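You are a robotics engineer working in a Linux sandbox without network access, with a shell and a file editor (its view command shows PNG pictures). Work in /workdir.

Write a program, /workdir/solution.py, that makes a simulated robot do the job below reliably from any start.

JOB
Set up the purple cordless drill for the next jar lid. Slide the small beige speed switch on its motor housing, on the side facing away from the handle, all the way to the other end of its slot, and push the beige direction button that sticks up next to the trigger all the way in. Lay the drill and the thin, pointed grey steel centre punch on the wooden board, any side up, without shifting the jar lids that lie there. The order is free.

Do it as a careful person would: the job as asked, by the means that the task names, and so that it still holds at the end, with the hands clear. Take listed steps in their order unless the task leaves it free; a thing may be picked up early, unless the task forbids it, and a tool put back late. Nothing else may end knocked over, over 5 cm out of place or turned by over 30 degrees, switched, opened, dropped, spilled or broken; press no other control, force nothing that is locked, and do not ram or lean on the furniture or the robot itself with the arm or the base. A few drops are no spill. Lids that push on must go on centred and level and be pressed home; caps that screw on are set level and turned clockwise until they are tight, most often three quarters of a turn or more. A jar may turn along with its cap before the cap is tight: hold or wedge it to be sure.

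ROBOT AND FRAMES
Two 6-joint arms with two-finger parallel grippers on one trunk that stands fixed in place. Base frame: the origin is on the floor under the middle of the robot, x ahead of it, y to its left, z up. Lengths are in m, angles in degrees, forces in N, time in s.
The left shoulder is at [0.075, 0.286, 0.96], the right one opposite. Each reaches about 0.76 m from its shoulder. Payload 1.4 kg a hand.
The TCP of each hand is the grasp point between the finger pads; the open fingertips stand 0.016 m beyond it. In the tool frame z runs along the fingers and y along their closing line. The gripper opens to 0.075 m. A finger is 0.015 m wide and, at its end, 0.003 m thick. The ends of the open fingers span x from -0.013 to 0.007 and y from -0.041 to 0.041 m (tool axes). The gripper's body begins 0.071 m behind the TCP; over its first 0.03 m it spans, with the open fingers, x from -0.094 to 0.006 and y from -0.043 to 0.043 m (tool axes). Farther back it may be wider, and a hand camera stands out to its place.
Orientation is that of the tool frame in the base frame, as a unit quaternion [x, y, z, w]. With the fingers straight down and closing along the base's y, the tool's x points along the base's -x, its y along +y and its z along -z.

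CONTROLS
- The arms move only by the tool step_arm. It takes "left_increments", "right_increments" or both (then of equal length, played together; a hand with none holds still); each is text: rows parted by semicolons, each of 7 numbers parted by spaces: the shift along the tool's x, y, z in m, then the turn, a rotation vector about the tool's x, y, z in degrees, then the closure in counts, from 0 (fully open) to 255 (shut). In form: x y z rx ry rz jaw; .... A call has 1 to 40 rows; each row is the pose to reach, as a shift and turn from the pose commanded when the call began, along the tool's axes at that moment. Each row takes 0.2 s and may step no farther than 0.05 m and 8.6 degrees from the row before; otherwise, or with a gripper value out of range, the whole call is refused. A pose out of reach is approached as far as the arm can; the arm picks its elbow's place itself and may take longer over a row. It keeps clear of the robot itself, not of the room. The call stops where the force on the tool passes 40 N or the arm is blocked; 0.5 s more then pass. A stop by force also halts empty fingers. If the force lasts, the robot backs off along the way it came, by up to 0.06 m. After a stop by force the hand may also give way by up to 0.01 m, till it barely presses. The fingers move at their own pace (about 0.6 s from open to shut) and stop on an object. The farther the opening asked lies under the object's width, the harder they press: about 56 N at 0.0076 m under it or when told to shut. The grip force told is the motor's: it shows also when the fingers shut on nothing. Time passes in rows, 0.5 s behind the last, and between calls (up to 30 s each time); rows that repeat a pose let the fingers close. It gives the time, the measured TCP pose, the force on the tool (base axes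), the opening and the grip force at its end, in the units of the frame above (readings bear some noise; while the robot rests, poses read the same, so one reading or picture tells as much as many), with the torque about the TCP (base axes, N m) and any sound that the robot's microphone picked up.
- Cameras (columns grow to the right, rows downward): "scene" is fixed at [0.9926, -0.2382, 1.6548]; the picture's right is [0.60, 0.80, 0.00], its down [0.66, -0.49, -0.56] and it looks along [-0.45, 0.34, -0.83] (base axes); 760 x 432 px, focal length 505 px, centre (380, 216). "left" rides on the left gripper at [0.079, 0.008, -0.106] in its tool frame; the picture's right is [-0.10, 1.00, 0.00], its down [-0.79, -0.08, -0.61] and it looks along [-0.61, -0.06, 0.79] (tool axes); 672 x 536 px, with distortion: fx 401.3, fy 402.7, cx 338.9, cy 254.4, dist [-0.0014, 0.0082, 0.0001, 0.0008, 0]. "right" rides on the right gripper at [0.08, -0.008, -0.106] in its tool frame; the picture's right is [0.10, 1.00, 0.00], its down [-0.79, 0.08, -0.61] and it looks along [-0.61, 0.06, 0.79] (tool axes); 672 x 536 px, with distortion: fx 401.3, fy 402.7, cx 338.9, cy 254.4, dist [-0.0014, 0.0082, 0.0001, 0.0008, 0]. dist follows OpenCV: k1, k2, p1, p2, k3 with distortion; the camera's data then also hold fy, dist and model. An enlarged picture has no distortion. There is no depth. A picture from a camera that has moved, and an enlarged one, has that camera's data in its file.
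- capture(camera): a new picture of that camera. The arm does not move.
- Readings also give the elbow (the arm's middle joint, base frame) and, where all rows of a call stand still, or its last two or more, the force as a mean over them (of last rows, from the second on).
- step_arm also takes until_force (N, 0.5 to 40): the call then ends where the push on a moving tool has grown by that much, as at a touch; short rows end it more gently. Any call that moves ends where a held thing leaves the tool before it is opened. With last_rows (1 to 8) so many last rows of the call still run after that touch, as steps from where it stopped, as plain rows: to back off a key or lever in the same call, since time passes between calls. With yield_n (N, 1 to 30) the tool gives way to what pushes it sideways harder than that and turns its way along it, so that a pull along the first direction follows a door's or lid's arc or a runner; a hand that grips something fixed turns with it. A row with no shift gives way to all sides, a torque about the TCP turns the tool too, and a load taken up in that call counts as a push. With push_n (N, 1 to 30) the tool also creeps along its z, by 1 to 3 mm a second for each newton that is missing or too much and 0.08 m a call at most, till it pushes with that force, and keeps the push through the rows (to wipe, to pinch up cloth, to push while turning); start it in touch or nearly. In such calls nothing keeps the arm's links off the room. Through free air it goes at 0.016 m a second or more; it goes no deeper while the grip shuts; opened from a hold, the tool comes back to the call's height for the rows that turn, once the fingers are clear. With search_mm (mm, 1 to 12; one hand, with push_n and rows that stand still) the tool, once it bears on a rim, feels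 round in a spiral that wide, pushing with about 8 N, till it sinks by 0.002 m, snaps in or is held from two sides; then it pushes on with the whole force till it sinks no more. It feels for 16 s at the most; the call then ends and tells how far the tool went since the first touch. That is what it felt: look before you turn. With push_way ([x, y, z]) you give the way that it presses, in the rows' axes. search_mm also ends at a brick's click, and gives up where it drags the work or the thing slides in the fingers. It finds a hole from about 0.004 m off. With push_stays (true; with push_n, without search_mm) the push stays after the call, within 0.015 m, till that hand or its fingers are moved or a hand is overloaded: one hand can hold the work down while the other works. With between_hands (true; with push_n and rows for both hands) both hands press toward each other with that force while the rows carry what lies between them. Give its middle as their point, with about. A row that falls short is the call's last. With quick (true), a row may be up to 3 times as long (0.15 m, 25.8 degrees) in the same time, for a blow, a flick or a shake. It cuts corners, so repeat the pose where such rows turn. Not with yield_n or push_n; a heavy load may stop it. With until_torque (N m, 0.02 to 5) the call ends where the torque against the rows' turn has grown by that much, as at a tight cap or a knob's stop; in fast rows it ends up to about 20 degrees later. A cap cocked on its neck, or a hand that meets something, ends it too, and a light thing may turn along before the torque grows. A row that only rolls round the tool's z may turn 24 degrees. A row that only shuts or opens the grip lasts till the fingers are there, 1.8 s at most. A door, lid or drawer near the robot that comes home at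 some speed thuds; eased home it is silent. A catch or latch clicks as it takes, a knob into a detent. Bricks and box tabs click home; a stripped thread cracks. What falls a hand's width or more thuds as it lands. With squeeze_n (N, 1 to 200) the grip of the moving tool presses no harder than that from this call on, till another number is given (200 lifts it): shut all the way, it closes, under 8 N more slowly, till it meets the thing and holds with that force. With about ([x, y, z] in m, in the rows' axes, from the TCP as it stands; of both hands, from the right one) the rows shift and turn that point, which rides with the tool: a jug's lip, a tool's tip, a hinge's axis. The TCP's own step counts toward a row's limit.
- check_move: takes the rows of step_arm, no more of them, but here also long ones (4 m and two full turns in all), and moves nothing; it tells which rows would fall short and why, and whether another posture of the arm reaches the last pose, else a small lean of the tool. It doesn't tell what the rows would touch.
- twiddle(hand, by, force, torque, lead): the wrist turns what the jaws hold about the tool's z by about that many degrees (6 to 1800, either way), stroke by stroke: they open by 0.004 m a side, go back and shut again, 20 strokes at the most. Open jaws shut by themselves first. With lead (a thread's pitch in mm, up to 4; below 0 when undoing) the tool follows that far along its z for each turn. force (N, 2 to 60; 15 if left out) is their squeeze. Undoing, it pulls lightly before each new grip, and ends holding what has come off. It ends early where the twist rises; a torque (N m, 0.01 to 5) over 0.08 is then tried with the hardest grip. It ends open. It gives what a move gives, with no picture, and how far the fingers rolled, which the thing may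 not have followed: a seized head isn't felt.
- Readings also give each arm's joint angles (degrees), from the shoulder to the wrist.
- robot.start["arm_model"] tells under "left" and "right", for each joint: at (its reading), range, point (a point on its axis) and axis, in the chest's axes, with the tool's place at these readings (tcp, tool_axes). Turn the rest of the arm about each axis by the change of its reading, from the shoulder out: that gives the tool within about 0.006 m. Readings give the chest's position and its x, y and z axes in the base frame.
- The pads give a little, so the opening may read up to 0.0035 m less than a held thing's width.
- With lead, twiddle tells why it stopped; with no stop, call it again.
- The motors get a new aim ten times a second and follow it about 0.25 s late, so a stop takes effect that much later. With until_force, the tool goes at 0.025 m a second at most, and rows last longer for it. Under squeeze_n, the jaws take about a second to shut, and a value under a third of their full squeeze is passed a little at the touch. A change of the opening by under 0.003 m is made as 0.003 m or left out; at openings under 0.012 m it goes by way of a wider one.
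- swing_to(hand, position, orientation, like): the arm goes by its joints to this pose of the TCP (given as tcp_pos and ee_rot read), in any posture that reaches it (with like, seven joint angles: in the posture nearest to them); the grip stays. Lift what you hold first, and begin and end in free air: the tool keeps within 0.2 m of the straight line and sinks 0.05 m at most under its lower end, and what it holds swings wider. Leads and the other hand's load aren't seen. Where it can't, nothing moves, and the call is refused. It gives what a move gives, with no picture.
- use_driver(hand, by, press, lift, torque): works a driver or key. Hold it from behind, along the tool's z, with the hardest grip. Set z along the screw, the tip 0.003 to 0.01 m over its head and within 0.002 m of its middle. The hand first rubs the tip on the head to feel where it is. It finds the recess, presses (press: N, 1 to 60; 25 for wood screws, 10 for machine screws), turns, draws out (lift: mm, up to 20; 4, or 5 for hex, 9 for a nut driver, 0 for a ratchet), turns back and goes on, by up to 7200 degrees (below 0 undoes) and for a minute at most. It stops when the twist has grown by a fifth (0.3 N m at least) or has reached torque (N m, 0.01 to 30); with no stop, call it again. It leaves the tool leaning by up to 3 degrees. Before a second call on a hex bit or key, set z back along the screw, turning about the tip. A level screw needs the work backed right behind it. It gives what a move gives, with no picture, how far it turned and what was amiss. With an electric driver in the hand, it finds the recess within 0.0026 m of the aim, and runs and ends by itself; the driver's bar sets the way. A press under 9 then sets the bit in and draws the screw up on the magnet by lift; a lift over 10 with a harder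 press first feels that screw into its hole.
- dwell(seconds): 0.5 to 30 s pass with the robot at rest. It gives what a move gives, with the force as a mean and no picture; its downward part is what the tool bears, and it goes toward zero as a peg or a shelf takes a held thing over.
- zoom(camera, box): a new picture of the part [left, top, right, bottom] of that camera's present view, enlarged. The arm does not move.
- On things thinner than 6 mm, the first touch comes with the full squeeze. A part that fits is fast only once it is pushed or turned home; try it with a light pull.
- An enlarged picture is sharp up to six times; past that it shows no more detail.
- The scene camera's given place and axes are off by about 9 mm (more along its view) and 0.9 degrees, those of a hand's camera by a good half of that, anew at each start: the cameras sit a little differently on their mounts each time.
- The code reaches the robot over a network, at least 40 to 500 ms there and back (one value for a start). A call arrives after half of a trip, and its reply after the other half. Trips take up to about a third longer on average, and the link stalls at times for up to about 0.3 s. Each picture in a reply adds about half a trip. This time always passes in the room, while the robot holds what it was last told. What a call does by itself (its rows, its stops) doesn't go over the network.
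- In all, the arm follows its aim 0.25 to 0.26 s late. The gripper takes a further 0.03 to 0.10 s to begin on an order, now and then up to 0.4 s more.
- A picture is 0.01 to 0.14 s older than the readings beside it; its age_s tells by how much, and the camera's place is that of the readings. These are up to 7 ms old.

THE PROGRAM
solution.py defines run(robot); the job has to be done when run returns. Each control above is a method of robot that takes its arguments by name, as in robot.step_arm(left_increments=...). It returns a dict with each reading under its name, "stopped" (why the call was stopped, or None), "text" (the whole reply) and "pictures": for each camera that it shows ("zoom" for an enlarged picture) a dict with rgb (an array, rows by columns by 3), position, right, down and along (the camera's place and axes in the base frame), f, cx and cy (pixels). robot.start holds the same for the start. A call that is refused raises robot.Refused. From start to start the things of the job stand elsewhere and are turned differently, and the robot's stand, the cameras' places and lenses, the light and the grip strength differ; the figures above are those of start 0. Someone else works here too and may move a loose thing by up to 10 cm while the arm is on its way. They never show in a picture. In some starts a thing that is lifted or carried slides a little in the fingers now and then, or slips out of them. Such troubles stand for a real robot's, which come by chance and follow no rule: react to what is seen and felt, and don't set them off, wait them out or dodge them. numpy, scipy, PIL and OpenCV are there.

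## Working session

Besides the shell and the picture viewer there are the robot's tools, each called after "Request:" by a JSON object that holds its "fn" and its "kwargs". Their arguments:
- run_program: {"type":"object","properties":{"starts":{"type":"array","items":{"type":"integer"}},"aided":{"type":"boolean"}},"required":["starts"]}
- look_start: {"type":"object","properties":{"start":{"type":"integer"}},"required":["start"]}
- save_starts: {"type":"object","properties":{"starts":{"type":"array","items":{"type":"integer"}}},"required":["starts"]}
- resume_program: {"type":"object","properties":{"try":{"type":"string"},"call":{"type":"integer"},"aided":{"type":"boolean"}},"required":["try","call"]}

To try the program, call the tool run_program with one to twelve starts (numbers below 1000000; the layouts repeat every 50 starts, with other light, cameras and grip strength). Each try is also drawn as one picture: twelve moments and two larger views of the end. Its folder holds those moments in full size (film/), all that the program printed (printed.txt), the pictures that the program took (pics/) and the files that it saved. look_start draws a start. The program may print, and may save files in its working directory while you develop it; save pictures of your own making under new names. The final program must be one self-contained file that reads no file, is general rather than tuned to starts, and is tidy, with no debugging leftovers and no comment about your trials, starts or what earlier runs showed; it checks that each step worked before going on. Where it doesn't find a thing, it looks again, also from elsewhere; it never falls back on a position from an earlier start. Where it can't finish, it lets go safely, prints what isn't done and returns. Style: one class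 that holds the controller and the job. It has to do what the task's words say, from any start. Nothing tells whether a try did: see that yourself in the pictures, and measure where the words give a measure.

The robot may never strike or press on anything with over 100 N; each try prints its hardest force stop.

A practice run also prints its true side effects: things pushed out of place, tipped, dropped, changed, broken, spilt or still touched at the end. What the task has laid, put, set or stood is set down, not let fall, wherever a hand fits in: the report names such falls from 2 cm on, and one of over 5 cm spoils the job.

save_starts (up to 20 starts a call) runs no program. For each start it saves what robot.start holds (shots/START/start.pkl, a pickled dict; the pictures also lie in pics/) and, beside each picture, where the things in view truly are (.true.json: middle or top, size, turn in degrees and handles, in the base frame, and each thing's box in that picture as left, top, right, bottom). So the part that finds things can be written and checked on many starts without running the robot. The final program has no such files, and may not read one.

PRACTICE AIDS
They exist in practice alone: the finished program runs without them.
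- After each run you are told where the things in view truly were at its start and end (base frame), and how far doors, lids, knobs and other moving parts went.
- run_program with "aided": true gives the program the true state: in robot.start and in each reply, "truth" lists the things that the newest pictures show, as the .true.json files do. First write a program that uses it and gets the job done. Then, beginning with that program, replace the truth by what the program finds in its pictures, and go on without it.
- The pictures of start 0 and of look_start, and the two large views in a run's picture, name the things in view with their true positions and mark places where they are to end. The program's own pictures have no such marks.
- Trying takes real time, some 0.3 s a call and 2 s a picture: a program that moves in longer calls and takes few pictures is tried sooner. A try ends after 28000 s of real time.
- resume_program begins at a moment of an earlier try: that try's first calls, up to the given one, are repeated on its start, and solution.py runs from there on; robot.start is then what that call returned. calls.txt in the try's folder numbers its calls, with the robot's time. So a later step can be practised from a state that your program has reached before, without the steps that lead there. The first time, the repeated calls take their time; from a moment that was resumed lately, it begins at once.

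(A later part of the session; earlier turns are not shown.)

```bash
cd /workdir/dev; ls; wc -l src/*; cat build.sh; cat all18.sh
```

```text
all18.sh
base.py
build.sh
cams.pkl
e1.py
e10.py
e11.py
e2.py
e3.py
e4.py
e5.py
e6.py
e7.py
e8.py
e9.py
ed.py
fpar.json
kin.py
lab.py
lib.py
mk.sh
mkpunch.py
model.py
mont.py
par.json
punchset
src
t1.py
t10.py
t11.py
t12.py
t13.py
t14.py
t15.py
t16.py
t17.py
t18.py
t19.py
t2.py
t20.py
t21.py
t22.py
t23.py
t24.py
t25.py
t26.py
t27.py
t28.py
t29.py
t3.py
t30.py
t31.py
t32.py
t33.py
t34.py
t35.py
t36.py
t37.py
t38.py
t39.py
t4.py
t40.py
t41.py
t42.py
t43.py
t44.py
t45.py
t46.py
t47.py
t48.py
t5.py
t6.py
t7.py
t8.py
t9.py
tab.py
tab2.py
vis.py
vw.py
z_debug.py
  104 src/a_geometry.py
   98 src/b_arm.py
  219 src/c_vision.py
   58 src/d_things.py
  269 src/e_find.py
  508 src/f_plan.py
  444 src/g_job.py
 1700 total
#!/bin/bash
cd /workdir/dev
if [ "$1" = final ]; then cat src/[a-y]_*.py > ../solution.py; else cat src/[a-y]_*.py z_debug.py $2 > ../solution.py; fi
python3 -m py_compile ../solution.py && wc -l ../solution.py
python3 t18.py $(seq 0 2 49) > /tmp/p_even.txt 2>&1 & python3 t18.py $(seq 1 2 49) > /tmp/p_odd.txt 2>&1; wait; cat /tmp/p_even.txt /tmp/p_odd.txt | sort -n
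```

```bash
cd /workdir/dev; cat src/a_geometry.py src/b_arm.py
```

```text
"""Set a cordless drill's speed switch and direction button, and lay it and a centre punch on a board.

Poses are 4 x 4 arrays, and most functions also take whole stacks of them. Lengths are in m and
angles in degrees; only the shapes of things are written in mm.
"""
import copy
import re
from contextlib import suppress
from types import SimpleNamespace

import cv2
import numpy as np
from scipy import ndimage
from scipy.spatial import ConvexHull
from scipy.spatial.transform import Rotation

# ---------------------------------------------------------------------------------------- geometry

X, Y, Z = 0, 1, 2
UP = np.array([0.0, 0.0, 1.0])
FINGERS_DOWN = np.diag([-1.0, 1.0, -1.0, 1.0])


def identity(shape=()):
    return np.broadcast_to(np.eye(4), shape + (4, 4)).copy()


def shift(x=0.0, y=0.0, z=0.0):
    offset = np.stack(np.broadcast_arrays(x, y, z), -1)
    pose = identity(offset.shape[:-1])
    pose[..., :3, 3] = offset
    return pose


def turn(axis, degrees):
    angle = np.radians(degrees)
    pose = identity(np.shape(angle))
    i, j = (axis + 1) % 3, (axis + 2) % 3
    pose[..., i, i] = pose[..., j, j] = np.cos(angle)
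    pose[..., j, i], pose[..., i, j] = np.sin(angle), -np.sin(angle)
    return pose


def make_pose(position, rotation):
    pose = shift(*position)
    pose[:3, :3] = rotation.as_matrix()
    return pose


def flat(x, y, z, yaw):
    return shift(x, y, z) @ turn(Z, yaw)


def pointing(heading, tilt, side=0.0):
    """The tool with its fingers leaning by tilt toward heading, and by side across it."""
    return turn(Z, heading) @ turn(X, side) @ turn(Y, -np.asarray(tilt)) @ FINGERS_DOWN


def inverse(pose):
    return np.linalg.inv(pose)


def spot(pose):
    return pose[..., :3, 3]


def yaw_of(pose):
    return np.degrees(np.arctan2(pose[..., 1, 0], pose[..., 0, 0]))


def spin_of(pose):
    """The pose's rotation vector, in radians."""
    return Rotation.from_matrix(pose[..., :3, :3]).as_rotvec()


def apply(pose, points):
    points = np.asarray(points, float)
    if points.ndim == 1:
        return pose[..., :3, :3] @ points + spot(pose)
    return points @ np.swapaxes(pose[..., :3, :3], -1, -2) + spot(pose)[..., None, :]


def length(vectors):
    return np.linalg.norm(vectors, axis=-1)


def unit(vectors):
    return vectors / np.maximum(length(vectors), 1e-12)[..., None]


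def between(start, end, shares):
    """Poses on the straight way from start to end."""
    shares = np.asarray(shares, float)[:, None]
    spin = Rotation.from_rotvec(shares * spin_of(inverse(start) @ end))
    poses = shift(*(spot(start) + shares * (spot(end) - spot(start))).T)
    poses[:, :3, :3] = start[:3, :3] @ spin.as_matrix()
    return poses


def combinations(*values):
    """Every combination of the given values, as one flat array for each."""
    return [grid.ravel() for grid in np.meshgrid(*values, indexing="ij")]


# ------------------------------------------------------------------------------------------- robot

HANDS = ("left", "right")
OTHER = {"left": "right", "right": "left"}
OUTWARD = {"left": 1.0, "right": -1.0}
SHOULDER, UPPER_ARM, FOREARM, WRIST, FOREARM_CRANK = 0.02, 0.264, 0.2522, 0.074, 13.76
WRIST_TO_TCP = np.array([0.0439, 0.0, 0.1663])
JOINT_AXES = (Z, Y, Y, Y, X, Z)
JOINT_LOW = np.array([-145.0, -60.0, -90.0, -88.0, -88.0, -118.0])
JOINT_HIGH = np.array([145.0, 118.0, 161.0, 88.0, 88.0, 118.0])
JOINT_STIFFNESS = np.array([80.0, 80.0, 80.0, 10.0, 10.0, 10.0])  # N m / rad
FULL_OPENING = 0.075
HAND_CAMERA = np.array([0.08, 0.0, -0.106])


def arm_base(hand):
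    return np.array([0.06, 0.3 * OUTWARD[hand], 0.96])


def solve_joints(hand, tool):
    """Joint angles for tool poses, and how much farther the arm could still stretch."""
    x, y, z = np.moveaxis(apply(tool, -WRIST_TO_TCP) - arm_base(hand), -1, 0)
    heading = np.arctan2(y, x)
    axes = tool[..., :3, :3]
    ahead = np.cos(heading)[..., None] * axes[..., 0, :] + np.sin(heading)[..., None] * axes[..., 1, :]
    across = np.cos(heading)[..., None] * axes[..., 1, :] - np.sin(heading)[..., None] * axes[..., 0, :]
    pitch = np.arctan2(-axes[..., 2, 2], ahead[..., 2])
    yaw = -np.arcsin(np.clip(across[..., 2], -1, 1))
    roll = np.arctan2(across[..., 0], across[..., 1])
    out, up = np.hypot(x, y) - SHOULDER - WRIST * np.cos(pitch), z + WRIST * np.sin(pitch)
    span = np.hypot(out, up)
    elbow = np.arccos(np.clip((span**2 - UPPER_ARM**2 - FOREARM**2) / (2 * UPPER_ARM * FOREARM), -1, 0.997))
    shoulder = np.arctan2(out, up) - np.arctan2(FOREARM * np.sin(elbow), UPPER_ARM + FOREARM * np.cos(elbow))
    wrist = pitch + np.radians(90 - FOREARM_CRANK) - shoulder - elbow
    return np.degrees(np.stack([heading, shoulder, elbow, wrist, yaw, roll], -1)), UPPER_ARM + FOREARM - span


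def joint_frames(hand, joints):
    """The frames of the six joints and, last, of the tool."""
    links = (shift(*arm_base(hand)), shift(x=SHOULDER), shift(z=UPPER_ARM),
             shift(z=FOREARM) @ turn(Y, FOREARM_CRANK), shift(z=WRIST), identity())
    frames = [identity()]
    for link, axis, angle in zip(links, JOINT_AXES, np.moveaxis(joints, -1, 0)):
        frames.append(frames[-1] @ link @ turn(axis, angle))
    return frames[1:] + [frames[-1] @ shift(*WRIST_TO_TCP)]


def within_reach(hand, tools):
    """Tool poses as near to these as the joints allow; they give up their orientation rather than their place."""
    nearest = tools
    for _ in range(4):
        nearest = shift(*spot(tools - nearest).T) @ nearest
        nearest = joint_frames(hand, np.clip(solve_joints(hand, nearest)[0], JOINT_LOW + 1, JOINT_HIGH - 1))[-1]
    return nearest


def bent(hand, tool, force, point=None):
    """The pose to command so that the soft arm, resting at tool, exerts force at point."""
    joints = solve_joints(hand, tool)[0]
    frames = joint_frames(hand, joints)
    point = spot(tool) if point is None else point
    torques = [np.sum(np.cross(point - spot(frame), force) * frame[..., :3, axis], -1)
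               for frame, axis in zip(frames, JOINT_AXES)]
    yielded = joints + np.degrees(np.stack(torques, -1) / JOINT_STIFFNESS)
    return tool @ inverse(frames[-1]) @ joint_frames(hand, yielded)[-1]


def hand_balls(opening):
    """Balls (x, y, z, radius) in the tool frame that cover the hand, the two fingertips first."""
    half = 500 * opening
    finger = [(0, 1 + half, 12, 4), (2, 3 + half, -12, 5), (-25, 3 + half, -12, 5), (-6, 9 + half, -40, 12),
              (-44, 9 + half, -42, 12), (-4, 40, -74, 16), (-44, 40, -74, 16), (-84, 40, -74, 16)]
    balls = [(x, side * y, z, r) for x, y, z, r in finger for side in (-1, 1)]
    balls += [(-4, 0, -76, 14), (-84, 0, -76, 14), (-44, 0, -112, 35), (-44, 0, -166, 42),
              (15, 0, -125, 10), (50, 0, -125, 10), (85, 0, -115, 25)]
    return np.array(balls) / 1000


def moved_balls(pose, balls):
    centres = apply(pose, balls[:, :3])
    return np.concatenate([centres, np.broadcast_to(balls[:, 3:], centres.shape[:-1] + (1,))], -1)


def arm_balls(hand, tool, opening):
    """Balls in the base frame that cover the whole arm."""
    frames = joint_frames(hand, solve_joints(hand, tool)[0])
    upper_arm = [(0, 0, UPPER_ARM * share, 0.04) for share in np.linspace(0, 1, 6)]
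    forearm = [(0.055 * (share - 1), 0, FOREARM * share, 0.043) for share in np.linspace(0.1, 1, 6)]
    wrist = [(0, 0, 0.035, 0.04), (-0.06, 0, WRIST, 0.04)]
    chain = [moved_balls(frame, np.array(balls)) for frame, balls in zip(frames[1:], (upper_arm, forearm, wrist))]
    return np.concatenate(chain + [moved_balls(tool, hand_balls(opening))], -2)


def ball_gap(first, second):
    apart = length(first[..., :, None, :3] - second[..., None, :, :3])
    return (apart - first[..., :, None, 3] - second[..., None, :, 3]).min((-1, -2))
```

```bash
cd /workdir/dev; cat src/c_vision.py src/d_things.py
```

```text
# ------------------------------------------------------------------------- fitting shapes to pictures

# A tint is (log brightness, purpleness, warmth), against the table top.
TINT_OF_LOG_RGB = np.array([[1 / 3, 1 / 3, 1 / 3], [1, -2, 1], [1, 0, -1]], np.float32)
TINT_WEIGHTS = np.array([1.0, 1.5, 1.2])
TINTS = {"table": (0, 0, 0), "purple": (-1.0, 0.6, -0.3), "black": (-1.5, 0, 0), "grey": (-0.45, 0, 0.1),
         "beige": (-0.2, -0.2, 0.6), "wood": (-0.8, -0.1, 1.0), "steel": (-1.0, 0, 0), "unknown": (np.nan,) * 3}


def solid(tint, points):
    """A convex part of a thing, from its corners in mm."""
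    hull = ConvexHull(np.asarray(points, float) / 1000)
    face, corner = np.nonzero(hull.neighbors > np.arange(len(hull.neighbors))[:, None])
    ends = np.c_[hull.simplices[face, (corner + 1) % 3], hull.simplices[face, (corner + 2) % 3]]
    return SimpleNamespace(tint=tint, corners=hull.points[hull.vertices], faces=hull.equations,
                           planes=np.unique(hull.equations.round(6), axis=0), edges=hull.points[ends],
                           edge_faces=np.c_[face, hull.neighbors[face, corner]])


def moved_parts(pose, parts):
    return [solid(part.tint, 1000 * apply(pose, part.corners)) for part in parts]


def block(x, y, z, rounding=0.0):
    bevels = np.c_[tuple(combinations((0, 1), (0, 1), (0, 1)))][1:]
    signs = 2 * np.c_[tuple(combinations((0, 1), (0, 1), (0, 1)))] - 1
    corners = np.c_[tuple(combinations(x, y, z))]
    return (corners[:, None] + rounding * signs[:, None] * (unit(bevels) - 1)).reshape(-1, 3)


def lathe(profile, y=0.0, sides=24):
    """A body turned about a line along x, from (x, radius) pairs."""
    angles = np.arange(sides) * 2 * np.pi / sides
    return [(x, y + radius * np.cos(a), radius * np.sin(a)) for x, radius in profile for a in angles]


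def loft(sections):
    """A body along y, from oval sections (y, rear x, front x, half height)."""
    angles = np.arange(20) * np.pi / 10
    return [((rear + front + (front - rear) * np.cos(a)) / 2, y, half * np.sin(a))
            for y, rear, front, half in sections for a in angles]


def outline(part, eye, step):
    """Evenly spaced points on a part's outline as seen from eye, and their outward normals."""
    facing = part.faces[:, :3] @ eye + part.faces[:, 3] > 0
    start, end = part.edges[facing[part.edge_faces[:, 0]] != facing[part.edge_faces[:, 1]]].swapaxes(0, 1)
    lengths = length(end - start)
    along = np.arange(step / 2, lengths.sum(), step)
    edge = np.minimum(np.searchsorted(np.cumsum(lengths), along), len(lengths) - 1)
    points = end[edge] + (start - end)[edge] * ((np.cumsum(lengths)[edge] - along) / lengths[edge])[:, None]
    normals = unit(np.cross((end - start)[edge], points - eye))
    return points, normals * np.sign(np.sum(normals * (points - part.corners.mean(0)), 1))[:, None]


def entry(part, eye, points):
    """At which share of the way from eye to each point the ray enters the part; inf if it misses."""
    slopes = (points - eye) @ part.planes[:, :3].T
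    shares = -(part.planes[:, :3] @ eye + part.planes[:, 3]) / np.where(np.abs(slopes) < 1e-12, 1e-12, slopes)
    enters = np.where(slopes < 0, shares, -np.inf).max(1)
    return np.where(enters < np.where(slopes >= 0, shares, np.inf).min(1), enters, np.inf)


def contour(view, parts, pose, step, ground):
    """The visible edges of a thing: points, normals, the change of tint across them, and their part."""
    eye = apply(inverse(pose), view.eye)
    outlines = [outline(part, eye, step) for part in parts]
    points, normals = (np.vstack(side) for side in zip(*outlines))
    owner = np.repeat(np.arange(len(parts)), [len(found) for found, _ in outlines])
    inside = np.array([entry(part, eye, points - 0.0005 * normals) for part in parts])
    outside = np.array([entry(part, eye, points + 0.0005 * normals) for part in parts])
    tints = np.array([TINTS[part.tint] for part in parts])
    beyond = np.where(np.isfinite(outside.min(0))[:, None], tints[outside.argmin(0)], TINTS[ground])
    change = (beyond - tints[owner]) * TINT_WEIGHTS
    keep = (inside.argmin(0) == owner) & np.isfinite(inside.min(0)) & (length(change) > 0.2)
    keep &= (outside.min(0) - 1) * length(points - eye) > -0.004
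    return apply(pose, points[keep]), normals[keep] @ pose[:3, :3].T, unit(change[keep]) * TINT_WEIGHTS, owner[keep]


def make_view(picture, correction):
    """A picture with its camera, which is moved by correction from where it is said to be."""
    axes = Rotation.from_matrix(np.array([picture["right"], picture["down"], picture["along"]], float).T)
    camera = correction @ make_pose(picture["position"], axes)
    return SimpleNamespace(rgb=picture["rgb"], eye=spot(camera), axes=camera[:3, :3], lens=picture.get("dist"),
                           focal=np.array([picture["f"], picture.get("fy", picture["f"])]),
                           centre=np.array([picture["cx"], picture["cy"]]) - 0.5,
                           hidden=np.zeros(picture["rgb"].shape[:2], np.uint8), blurs={})


def project(view, points):
    local = (points - view.eye) @ view.axes
    plane = local[..., :2] / np.maximum(local[..., 2:], 1e-3)
    if view.lens is not None:
        k1, k2, p1, p2, k3 = view.lens
        x, y = plane[..., 0], plane[..., 1]
        r = np.minimum(x * x + y * y, 2)
        radial = 1 + r * (k1 + r * (k2 + r * k3))
        plane = np.stack([x * radial + 2 * p1 * x * y + p2 * (r + 2 * x * x),
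                          y * radial + 2 * p2 * x * y + p1 * (r + 2 * y * y)], -1)
    return np.clip(plane * view.focal + view.centre, -2e4, 2e4)


def on_level(eye, points, height):
    """Where the rays from eye through points meet a level plane."""
    return eye + (points - eye) * (height - eye[..., 2:]) / np.minimum((points - eye)[..., 2:], -1e-3)


def pixel_size(view, point):
    return length(point - view.eye) / view.focal[0]


def hide_parts(view, parts, pose, margin):
    """Mark what a thing covers as hidden, with a margin in pixels."""
    for part in parts:
        hull = cv2.convexHull(project(view, apply(pose, part.corners)).astype(np.int32))
        cv2.fillConvexPoly(view.hidden, hull, 1)
        cv2.polylines(view.hidden, [hull], True, 1, 2 * margin + 1)


def hide_balls(view, balls):
    for ball, pixel in zip(balls, project(view, balls[:, :3])):
        depth = (ball[:3] - view.eye) @ view.axes[:, 2]
        if depth > 0.5 * length(ball[:3] - view.eye):
            radius = (ball[3] + 0.012) * view.focal[0] * length(ball[:3] - view.eye) / depth**2
            cv2.circle(view.hidden, tuple(pixel.astype(int).tolist()), int(radius), 1, -1)


def in_sight(view, pixels):
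    column, row = np.moveaxis(np.round(pixels).astype(int), -1, 0)
    height, width = view.hidden.shape
    inside = (column >= 0) & (column < width) & (row >= 0) & (row < height)
    return inside & (view.hidden[np.clip(row, 0, height - 1), np.clip(column, 0, width - 1)] == 0)


def blurred(view, blur):
    blur = max(round(2 * blur) / 2, 0.5)
    if blur not in view.blurs:
        view.blurs[blur] = cv2.GaussianBlur(view.rgb.astype(np.float32) + 14, (0, 0), blur)
    return view.blurs[blur]


def tints_at(view, pixels, blur):
    return np.log(sample(blurred(view, blur), pixels)) @ TINT_OF_LOG_RGB.T


def sample(image, pixels):
    pixels = pixels.astype(np.float32)
    return cv2.remap(image, pixels[..., 0], pixels[..., 1], cv2.INTER_LINEAR, borderMode=cv2.BORDER_REPLICATE)


def find_edges(view, points, normals, changes, span):
    """How far along its normal the best edge lies from each point, its strength, and what is in sight."""
    pixels = project(view, points)
    across = (project(view, points + 1e-3 * normals) - pixels) * 1e3
    scale = np.median(length(across))
    pitch = max(span / 14, 0.5 / scale)
    count = max(int(span / pitch), 4)
    offsets = np.arange(-count - 1, count + 2) * pitch
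    lines = pixels[:, None] + across[:, None] * offsets[:, None]
    colours = sample(blurred(view, 0.8 * pitch * scale), lines)
    level = (cv2.GaussianBlur(colours, (25, 1), 5, borderType=cv2.BORDER_REPLICATE) + colours.mean(1)[:, None]) / 2
    slopes = np.einsum("ijk,ik->ij", (colours[:, 2:] - colours[:, :-2]) / level[:, 1:-1], changes @ TINT_OF_LOG_RGB)
    offsets = offsets[1:-1]
    best = np.clip((slopes * np.exp(-0.75 * (offsets / (count * pitch))**2)).argmax(1), 1, len(offsets) - 2)
    before, top, after = (slopes[np.arange(len(points)), best + k] for k in (-1, 0, 1))
    peak = (top >= before) & (top >= after) & (top > 0)
    refined = np.where(peak, 0.5 * (before - after) / np.minimum(before - 2 * top + after, -1e-9), 0)
    seen = in_sight(view, lines[:, 0]) & in_sight(view, lines[:, -1])
    return offsets[best] + pitch * refined, np.where(peak & seen, top, 0), seen


def fit(view, parts, pose, spans, play, ground="table", step=0.002):
    """Move a thing till its edges lie on the picture's.

    spans: how far (mm) edges are looked for in each round. play: how far the first guess may be off,
    along x, y, z (m) and about them (rad). The result's quality is the share of the edges in sight
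    that were met, and seen is the share that is in sight.
    """
    guess, prior = pose, np.diag(np.asarray(play, float)**-2)
    for span in np.asarray(spans) / 1000:
        points, normals, changes, _ = contour(view, parts, pose, step, ground)
        if len(points) < 10:
            return SimpleNamespace(pose=guess, quality=0.0, seen=0.0)
        offsets, strengths, seen = find_edges(view, points, normals, changes, span)
        pixel = pixel_size(view, points.mean(0))
        slopes = np.c_[normals, np.cross(points - spot(pose), normals)]
        so_far = np.r_[spot(pose) - spot(guess), spin_of(pose @ inverse(guess))]
        move = np.zeros(6)
        for share in (1.0, 0.6, 0.4, 0.3):
            spread = max(span * share, 0.8 * pixel)
            weights = np.clip(strengths / 0.15, 0, 1) * np.exp(-0.5 * ((offsets - slopes @ move) / spread)**2)
            weighted = slopes.T * weights / (3 * spread)**2
            move = np.linalg.solve(weighted @ slopes + prior, weighted @ offsets - prior @ so_far)
        pose = make_pose(spot(pose) + move[:3], Rotation.from_rotvec(move[3:]) * Rotation.from_matrix(pose[:3, :3]))
    met = (np.abs(offsets - slopes @ move) < max(0.0005, pixel)) & (strengths > 0.05)
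    return SimpleNamespace(pose=pose, quality=met.sum() / max(seen.sum(), 1), seen=seen.mean())


def search(view, parts, guesses, shifts, grain, ground="table", step=0.008):
    """Each guess, moved by the shift that gives the most contrast across its edges; the best first."""
    found = []
    for guess in guesses:
        points, normals, changes, _ = contour(view, parts, guess, step, ground)
        blur = 0.5 * grain / pixel_size(view, points.mean(0))
        pixels = project(view, points + shifts[:, None])
        across = project(view, points + 0.8 * grain * normals) - project(view, points)
        steps = tints_at(view, pixels + across, blur) - tints_at(view, pixels - across, blur)
        seen = in_sight(view, pixels)
        contrast = np.clip(np.einsum("ijk,jk->ij", steps, changes), -0.3, 0.5) * seen
        scores = contrast.sum(1) / np.maximum(seen.sum(1), 0.7 * len(points) + 1)
        found.append((scores.max(), shift(*shifts[scores.argmax()]) @ guess))
    return [pose for _, pose in sorted(found, key=lambda item: -item[0])]


def level_shifts(radius, grain):
    steps = np.arange(-radius, radius + grain / 2, grain)
    return np.c_[tuple(combinations(steps, steps, [0.0]))]


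# ------------------------------------------------------------------------------- shapes of the things

TABLE_TOP = 0.76
BOARD_HALF, BOARD_THICKNESS = np.array([0.205, 0.134]), 0.033
BOARD_TOP = TABLE_TOP + BOARD_THICKNESS
LID_RADIUS, LID_HEIGHT = 0.036, 0.016
DRILL_HALF_HEIGHT, PUNCH_HALF_HEIGHT = 0.033, 0.005
SWITCH_TRAVEL, BUTTON_TRAVEL = 9.0, 8.0  # mm


def switch_parts(slid):
    """The speed switch, slid by so many mm from the front end of its slot."""
    return [solid("beige", block((6.2 - slid, 22.2 - slid), (86.5, 92.1), (-6.4, 6.4), 1)),
            solid("beige", block((12.8 - slid, 15.6 - slid), (88, 95.1), (-8.5, 8.5), 1))]


def button_parts(pushed):
    """The direction button, pushed in by so many mm."""
    return [solid("beige", block((1.1, 11.7), (25.3, 32.4), (8, 25.7 - pushed), 1.5))]


# The drill lies on its side: x runs toward the bit, y from the battery to the motor, z up.
BIT = solid("black", lathe([(114.2, 3.6), (209.5, 3.6)], 60.5, 8))
DRILL_BODY = [
    solid("black", lathe([(-67.1, 19.4), (-62.5, 25.1), (-57.2, 26.9), (-49.5, 28.4)], 60.5)),  # end cap
    solid("purple", lathe([(-49.5, 28.4), (-10.2, 28.2), (33.6, 27.7), (46.7, 24.9)], 60.5)),  # motor housing
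    solid("grey", lathe([(46.7, 24.9), (64.7, 24.2), (69.7, 20.9)], 60.5)),  # collar
    solid("black", lathe([(69.7, 17.2), (96.1, 17.2), (100.2, 16.0)], 60.5, 16)),  # chuck
    solid("steel", lathe([(100.2, 16.0), (114.2, 11.5)], 60.5, 16)),  # nose
    BIT,
    solid("black", block((-46.8, 41.3), (48.5, 72.5), (23.1, 32.7), 3)),  # upper pad
    solid("black", block((-46.8, 41.3), (48.5, 72.5), (-32.7, -23.1), 3)),  # lower pad
    solid("purple", loft([(14.3, -20.9, 13.6, 20), (-20.4, -30.1, 13.2, 21), (-62.3, -43.8, 5.6, 20)])),  # handle
    solid("purple", loft([(14.3, -20.9, 13.6, 20), (40, -22, 24, 21)])),  # neck
    solid("purple", block((-45.1, 9.4), (-91.3, -65.7), (-19.9, 19.9), 2)),  # foot
    solid("black", block((-47.7, 35.8), (-124.5, -91.3), (-32.7, 32.7), 4)),  # battery
    solid("grey", block((-48.2, 36.3), (-124.6, -121.5), (-33, 33), 1.5)),  # sole
    solid("beige", block((19.5, 31.9), (-1.5, 22.1), (-6.9, 6.9), 1.5)),  # trigger
]
DRILL = DRILL_BODY + switch_parts(SWITCH_TRAVEL / 2) + button_parts(BUTTON_TRAVEL / 2)
# The punch's frame lies in the middle of its shank, with x toward the point.
PUNCH = [solid("steel", lathe([(-34, 4.5), (-28, 5.7), (31, 5.7), (34, 5.0)], sides=6)),
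         solid("steel", lathe([(34, 4.4), (68, 1.1)], sides=12))]
BOARD = [solid("wood", block((-205, 205), (-134, 134), (-33, 0)))]
PLATFORM = solid("black", block((-80, 161), (-431, 431), (799, 863)))  # carries the arms
MAST = solid("black", [(y, z, x) for x, y, z in lathe([(863, 25.5), (1500, 25.5)], -49, 16)])


def gripper_parts(opening):
    """The gripper in the tool frame; only its fingertips have a known outline."""
    tip = [(4.6, 0, 15.7), (-6.1, 0, 16), (5.5, 0.8, 16), (5.5, 2.7, 15.5), (-6.1, 2.7, 16),
           (6, 0, -12), (6, 7.15, -12), (-28.4, 0, -12), (-28.4, 7.15, -12)]
    root = np.vstack([block((-29, 7), (-1, 8), (-10, -9)), block((-94, 7), (-1, 26), (-69, -55))])
    fingers = [solid(tint, [(x, side * (y + 500 * opening), z) for x, y, z in corners])
               for tint, corners in (("black", tip), ("unknown", root)) for side in (-1, 1)]
    return fingers + [solid("unknown", block((-94, 12), (-48, 48), (-85, -67)))]
```

```bash
cd /workdir/dev; cat src/e_find.py
```

```text
# ----------------------------------------------------------------------- finding things in a wide view

CELL = 0.004
MAP_ORIGIN = np.array([-0.1, -0.8])
MAP = MAP_ORIGIN + CELL * np.moveaxis(np.indices((300, 400)), 0, -1)


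def cells_of(points):
    index = np.round((points[..., :2] - MAP_ORIGIN) / CELL).astype(np.int32)
    return np.clip(index[..., 0], 0, MAP.shape[0] - 1), np.clip(index[..., 1], 0, MAP.shape[1] - 1)


def map_points(height):
    return np.dstack([MAP, np.full(MAP.shape[:2], height)])


def area_under(*bodies):
    """The cells of the map under convex bodies, each given by its corners."""
    area = np.zeros(MAP.shape[:2], np.uint8)
    for corners in bodies:
        cv2.fillConvexPoly(area, cv2.convexHull(np.stack(cells_of(corners)[::-1], -1)), 1)
    return area > 0


def distance_to(area):
    return CELL * cv2.distanceTransform((~area).astype(np.uint8), cv2.DIST_L2, cv2.DIST_MASK_PRECISE).clip(0, 500)


def top_view(view, height):
    """The tints of the map's cells against the table's own, and which cells are in sight."""
    pixels = project(view, map_points(height))
    tints, seen = tints_at(view, pixels, 0.5), in_sight(view, pixels)
    pale = tints[seen & (np.abs(tints[..., 2]) < 0.35)]
    if len(pale) < 100:
        return tints, np.zeros_like(seen)
    return tints - np.median(pale[pale[:, 0] >= np.percentile(pale[:, 0], 40)], axis=0), seen


def window_mean(image, half_length, half_width, yaw):
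    """The mean of a map over a turned rectangle round each cell."""
    count = int(np.hypot(half_length, half_width) / CELL) + 1
    local = (CELL * (np.moveaxis(np.indices((2 * count + 1,) * 2), 0, -1) - count)) @ turn(Z, yaw)[:2, :2]
    kernel = np.clip(([half_length, half_width] - np.abs(local)) / CELL + 0.5, 0, 1).prod(-1)
    return cv2.filter2D(image.astype(np.float32), -1, kernel / kernel.sum(), borderType=cv2.BORDER_CONSTANT)


def peaks(score, least, apart):
    """The cells where a map of scores has its peaks, the highest first."""
    tops = (score >= ndimage.maximum_filter(score, int(2 * apart / CELL) + 1)) & (score > least)
    cells = []
    for cell in sorted(map(tuple, np.argwhere(tops)), key=lambda cell: -score[cell]):
        if all(length(MAP[cell] - MAP[other]) > apart for other in cells):
            cells.append(cell)
    return cells


def edge_margin(board, points):
    """How far inside the board's outline points lie."""
    return (BOARD_HALF - np.abs((points - spot(board)) @ board[:3, :2])).min(-1)


def resting_place(view, board, point, rise):
    """Where a point seen in a view lies, if it is rise above the board or the table."""
    on_board = on_level(view.eye, point, BOARD_TOP + rise)
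    if board is not None and edge_margin(board, on_board) > 0:
        return on_board
    return on_level(view.eye, point, TABLE_TOP + rise)


def ground_of(pose, half_height):
    return "wood" if pose[2, 3] - half_height > TABLE_TOP + BOARD_THICKNESS / 2 else "table"


def camera_correction(view):
    """How the camera truly stands against its given place, from the robot's platform and mast."""
    said = shift(*view.eye)
    seen = fit(view, moved_parts(inverse(said), [PLATFORM, MAST]), said, (40, 30, 20, 14, 10, 6, 4, 3),
               (0.009, 0.009, 0.009, 0.01, 0.01, 0.01), step=0.01)
    return said @ inverse(seen.pose) if seen.quality > 0.5 else identity()


def fit_board(view, guess):
    return fit(view, BOARD, guess, (25, 18, 12, 8, 6, 4, 3), (0.05, 0.05, 0.008, 0.012, 0.012, 0.3), step=0.005)


def find_board(view):
    """The board's top: a wooden rectangle with something else all round it."""
    tints, seen = top_view(view, BOARD_TOP - 0.01)
    wood = np.clip((tints[..., 2] - 0.3) / 0.15, -1, 1) * seen
    yaws = np.arange(0, 180, 6)
    scores = []
    for yaw in yaws:
        inner, outer = BOARD_HALF + 0.01, BOARD_HALF + 0.04
        rim = window_mean(wood, *outer, yaw) * outer.prod() - window_mean(wood, *inner, yaw) * inner.prod()
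        inside, outside = window_mean(wood, *BOARD_HALF, yaw), -rim / (outer.prod() - inner.prod())
        scores.append(np.maximum(inside, 0) * np.maximum(outside, 0))
    for cell in peaks(np.max(scores, 0), 0.1, 0.1)[:3]:
        centre = on_level(view.eye, np.r_[MAP[cell], BOARD_TOP - 0.01], BOARD_TOP)
        found = fit_board(view, flat(*centre, yaws[np.argmax(scores, 0)[cell]]))
        if found.quality > 0.55 and found.seen > 0.45:
            return flat(*on_level(view.eye, spot(found.pose), BOARD_TOP), yaw_of(found.pose))
    return None


def find_lids(view, board):
    """The middles of the jar lids on the board: white discs in dark bands."""
    height = BOARD_TOP + 0.85 * LID_HEIGHT
    tints, seen = top_view(view, height)
    on_board = (edge_margin(board, on_level(view.eye, map_points(height), BOARD_TOP)) > 0.003) & seen
    if not on_board.any():
        return []
    wood = np.median(tints[on_board], axis=0)
    bare = (tints[..., 2] < 0.4 * wood[2]) & on_board
    banded = window_mean(bare & (tints[..., 0] < -0.45), LID_RADIUS, LID_RADIUS, 0) > 0.03
    white = window_mean((tints[..., 2] < 0.17 * wood[2]) & on_board, 0.025, 0.025, 0) > 0.2
    disc = cv2.getStructuringElement(cv2.MORPH_ELLIPSE, (int(2 * LID_RADIUS / CELL) + 1,) * 2)
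    filled = cv2.filter2D(bare.astype(np.float32), -1, disc / disc.sum())
    return [np.r_[MAP[cell], BOARD_TOP] for cell in peaks(filled, 0.45, 1.7 * LID_RADIUS) if white[cell] and banded[cell]]


def find_drill(view, board):
    """The drill, by its outline near something purple."""
    height = TABLE_TOP + 0.05
    tints, seen = top_view(view, height)
    purple = window_mean(np.clip(tints[..., 1] - 0.6 * np.abs(tints[..., 2] + 0.2) - 0.1, 0, 0.2) * seen, 0.04, 0.04, 0)
    for cell in peaks(purple, 0.01, 0.15)[:3]:
        middle = resting_place(view, board, np.r_[MAP[cell], height], 0.05) - (0.05 - DRILL_HALF_HEIGHT) * UP
        guesses = flat(*middle, np.arange(0, 360, 10)) @ shift(y=-0.03)
        ground = ground_of(guesses[0], DRILL_HALF_HEIGHT)
        starts = search(view, DRILL, guesses, level_shifts(0.08, 0.008), 0.008, ground)[:3]
        found = max((fit(view, DRILL, start, (14, 10, 8, 6, 4, 3, 2), (0.03, 0.03, 0.008, 0.04, 0.04, 0.3), ground, 0.004)
                     for start in starts), key=lambda result: result.quality)
        if found.quality > 0.5 and found.seen > 0.5:
            return flat(*on_level(view.eye, spot(found.pose), middle[2]), yaw_of(found.pose))
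    return None


def punch_guesses(view, board):
    """Poses of thin, dark, colourless bars of about the punch's length within reach, the likeliest first."""
    height = TABLE_TOP + PUNCH_HALF_HEIGHT
    tints, seen = top_view(view, height)
    round_about = np.dstack([ndimage.median_filter(tints[::2, ::2, k], 7) for k in range(3)])
    round_about = cv2.resize(round_about, tints.shape[1::-1])
    darker, cooler = (round_about - tints)[..., 0], (round_about - tints)[..., 2]
    on_wood = np.clip(round_about[..., 2] / 0.5, 0, 1)
    colour = np.abs(tints[..., 1]) + np.abs(tints[..., 2]) * (1 - on_wood)
    bar = np.clip((1 - on_wood) * darker + on_wood * cooler, 0, 0.5) * (colour < 0.45) * seen
    yaws = np.arange(0, 180, 7.5)
    scores = [window_mean(bar, 0.038, 0.005, yaw) - 2 * window_mean(bar, 0.075, 0.03, yaw) for yaw in yaws]
    reachable = np.any([length(MAP - arm_base(hand)[:2]) < 0.72 for hand in HANDS], 0) & (MAP[..., 0] > 0.1)
    return [flat(*resting_place(view, board, np.r_[MAP[cell], height], PUNCH_HALF_HEIGHT), yaws[np.argmax(scores, 0)[cell]])
            for cell in peaks(np.max(scores, 0) * reachable, 0.06, 0.05)]


def punch_likeness(view, pose, ground):
    """How much a pose shows a punch: a plain, dark shank and a sharply edged point, with even ground all round."""
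    points, normals, _, _ = contour(view, PUNCH, pose, 0.0015, ground)
    blur = 0.0003 / pixel_size(view, spot(pose))
    lines = project(view, points[:, None] + normals[:, None] * np.arange(-0.0015, 0.0101, 0.0005)[:, None])
    tints, seen = tints_at(view, lines, blur) * TINT_WEIGHTS, in_sight(view, lines).all(1)
    x, y, _ = apply(inverse(pose), points).T
    stretches = [(side * y > 0) & (np.abs(x - middle) < half)
                 for middle, half in ((0, 0.026), (0.052, 0.012)) for side in (1, -1)] + [x < -0.03, x > 0.064]
    stretches = np.array(stretches) & seen
    if not stretches[:2].any(1).all():
        return 0.0
    around = np.array([np.median(tints[stretch if stretch.any() else stretches[count % 2], -9:].mean(1), 0)
                       for count, stretch in enumerate(stretches)])
    edges = length(tints[:, 2:7] - tints[:, :5]).max(1)
    point = np.mean([min(np.median(edges[stretch]) / 0.3, 1) if stretch.any() else 0.3 for stretch in stretches[2:4]])
    top = np.dstack(np.broadcast_arrays(np.arange(-22, 25, 1.5), np.arange(-3, 3.1, 1.5)[:, None], 4)) / 1000
    shank = tints_at(view, project(view, apply(pose, top)), blur) * TINT_WEIGHTS
    lettering = min(np.abs(np.diff(shank[..., 0], axis=1)).mean() / 0.08, 1)
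    toward_ground = unit((np.array(TINTS[ground]) - TINTS["steel"]) * TINT_WEIGHTS)
    contrast = around @ toward_ground - np.percentile(shank @ toward_ground, 30)
    sides = np.clip(contrast[:4] / max(contrast.max(), 0.4), 0, 1).reshape(2, 2).min(1).sum()
    unevenness = np.sort(length(around - np.median(around, 0)))[-2:].mean() / max(np.median(contrast), 0.5)
    return (sides + point - lettering - min(unevenness, 1)) / 3


def fit_punch(view, guess, radius, turns=(0,)):
    """The punch near a guess that is turned by any of these angles."""
    ground = ground_of(guess, PUNCH_HALF_HEIGHT)
    guesses = guess @ turn(Z, np.arange(-12, 13, 3))
    start = search(view, PUNCH[:1], guesses, level_shifts(radius, 0.002), 0.002, ground, 0.003)[0]
    shank = fit(view, PUNCH[:1], start, (3, 2, 1.5, 1, 1), (0.01, 0.01, 0.002, 0.01, 0.01, 0.2), ground, 0.001)
    end, along = combinations(turns, np.arange(-0.01, 0.011, 0.002))
    poses = shank.pose @ turn(Z, end) @ shift(x=along)
    qualities = np.array([punch_likeness(view, pose, ground) for pose in poses]) - 5 * np.abs(along)
    return SimpleNamespace(pose=poses[qualities.argmax()], seen=shank.seen, quality=qualities.max())


def bare_table(view):
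    """Which cells of the map show the bare table top, and which are in sight."""
    tints, seen = top_view(view, TABLE_TOP)
    brightness, purple, warmth = np.moveaxis(tints, -1, 0)
    bright = (brightness > -1.0) & (brightness > ndimage.grey_closing(brightness, 13) - 0.45)
    return seen & bright & (np.abs(purple) < 0.15) & (np.abs(warmth) < 0.22), seen


def table_outline(bare):
    """The convex area that the largest patch of bare table spans."""
    labels, count = ndimage.label(ndimage.binary_opening(bare, iterations=4))
    if not count:
        return np.zeros_like(bare)
    return area_under(MAP[labels == 1 + np.bincount(labels.ravel())[1:].argmax()])


# ------------------------------------------------------------------------ measuring in a hand's view


def fit_fingertips(view, tool):
    """Where the open fingertips are seen, against where the hand's camera should see them."""
    parts = gripper_parts(FULL_OPENING)
    across = np.arange(-0.014, 0.0141, 0.001)
    shifts = np.c_[tuple(combinations(across, across, np.arange(-0.02, 0.0201, 0.002)))] @ view.axes.T
    start = search(view, parts, [tool], shifts, 0.0012, step=0.002)[0]
    return fit(view, parts, start, (2, 1.5, 1, 0.7, 0.7), (0.01, 0.01, 0.01, 1e-5, 1e-5, 1e-5), step=0.0007)


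def fit_drill_near(view, guess, radius):
    """The drill near a guess. A fit can stick with one end of the outline met, so a poor one is rocked about each end."""
    ground = ground_of(guess, DRILL_HALF_HEIGHT)

    def best_fit(starts):
        return max((fit(view, DRILL_BODY, start, (6, 5, 4, 3, 2, 1.5, 1, 1), (0.02, 0.02, 0.02, 0.06, 0.06, 0.15), ground)
                    for start in starts), key=lambda result: result.quality)

    rise, yaw = combinations((0, -0.01, 0.01), (0, -6, 6))
    best = best_fit([guess, *search(view, DRILL_BODY, guess @ flat(0, 0, rise, yaw), level_shifts(radius, 0.004), 0.004, ground)[:2]])
    rocking = np.array([end @ turn(axis, angle) @ inverse(end) for end in shift(0, [0.06, -0.1], 0.03)
                        for axis in (X, Y, Z) for angle in (-4, 4)])
    for _ in range(2):
        if best.quality < 0.52:
            best = best_fit([best.pose, *(best.pose @ rocking)])
    return best


def drill_tints(view, drill, points):
    """How bright, and how beige as against purple, rows of points on the drill (in mm) look; nan where they are hidden."""
    pixels = project(view, apply(drill, points / 1000))
    tints = np.where(in_sight(view, pixels)[..., None], tints_at(view, pixels, 1.0), np.nan)
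    return tints[..., 0], tints[..., 2] - tints[..., 1]


def button_area(view, drill):
    """How much (mm²) shows of the direction button, which sinks into the housing but for a corner when it is in."""
    x, y = np.meshgrid(np.arange(-8, 14.1), np.arange(10, 33.1))
    tints = np.array(drill_tints(view, drill, np.dstack([x, y, np.full_like(x, 21.5)])))
    button = tints[:, (x > -2) & (y > 23)]
    if np.isnan(button).mean() > 0.2:
        raise RuntimeError("can't see the direction button")
    brighter, beiger = button - np.nanpercentile(tints, 30, (1, 2))[:, None]
    return np.sum((brighter > 0.15) & (beiger > 0.55))


def switch_position(view, drill):
    """How far (mm) the speed switch is from the front end of its slot."""
    x, z = np.meshgrid(np.arange(-10, 29.6, 0.5), (-3, 0, 3))
    profile = drill_tints(view, drill, np.dstack([x, np.full_like(x, 92.1), z]))[1].mean(0)
    places = np.arange(-3, SWITCH_TRAVEL + 3.1, 0.25)
    on_plate = np.abs(x[0] - (14.2 - places[:, None])) < 8
    hidden = np.isnan(profile).mean() > 0.2
    contrast = [0.0 if hidden else np.nanmean(profile[on]) - np.nanmean(profile[~on]) for on in on_plate]
    if max(contrast) < 0.3:
        raise RuntimeError("can't see the speed switch")
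    return places[np.argmax(contrast)]
```

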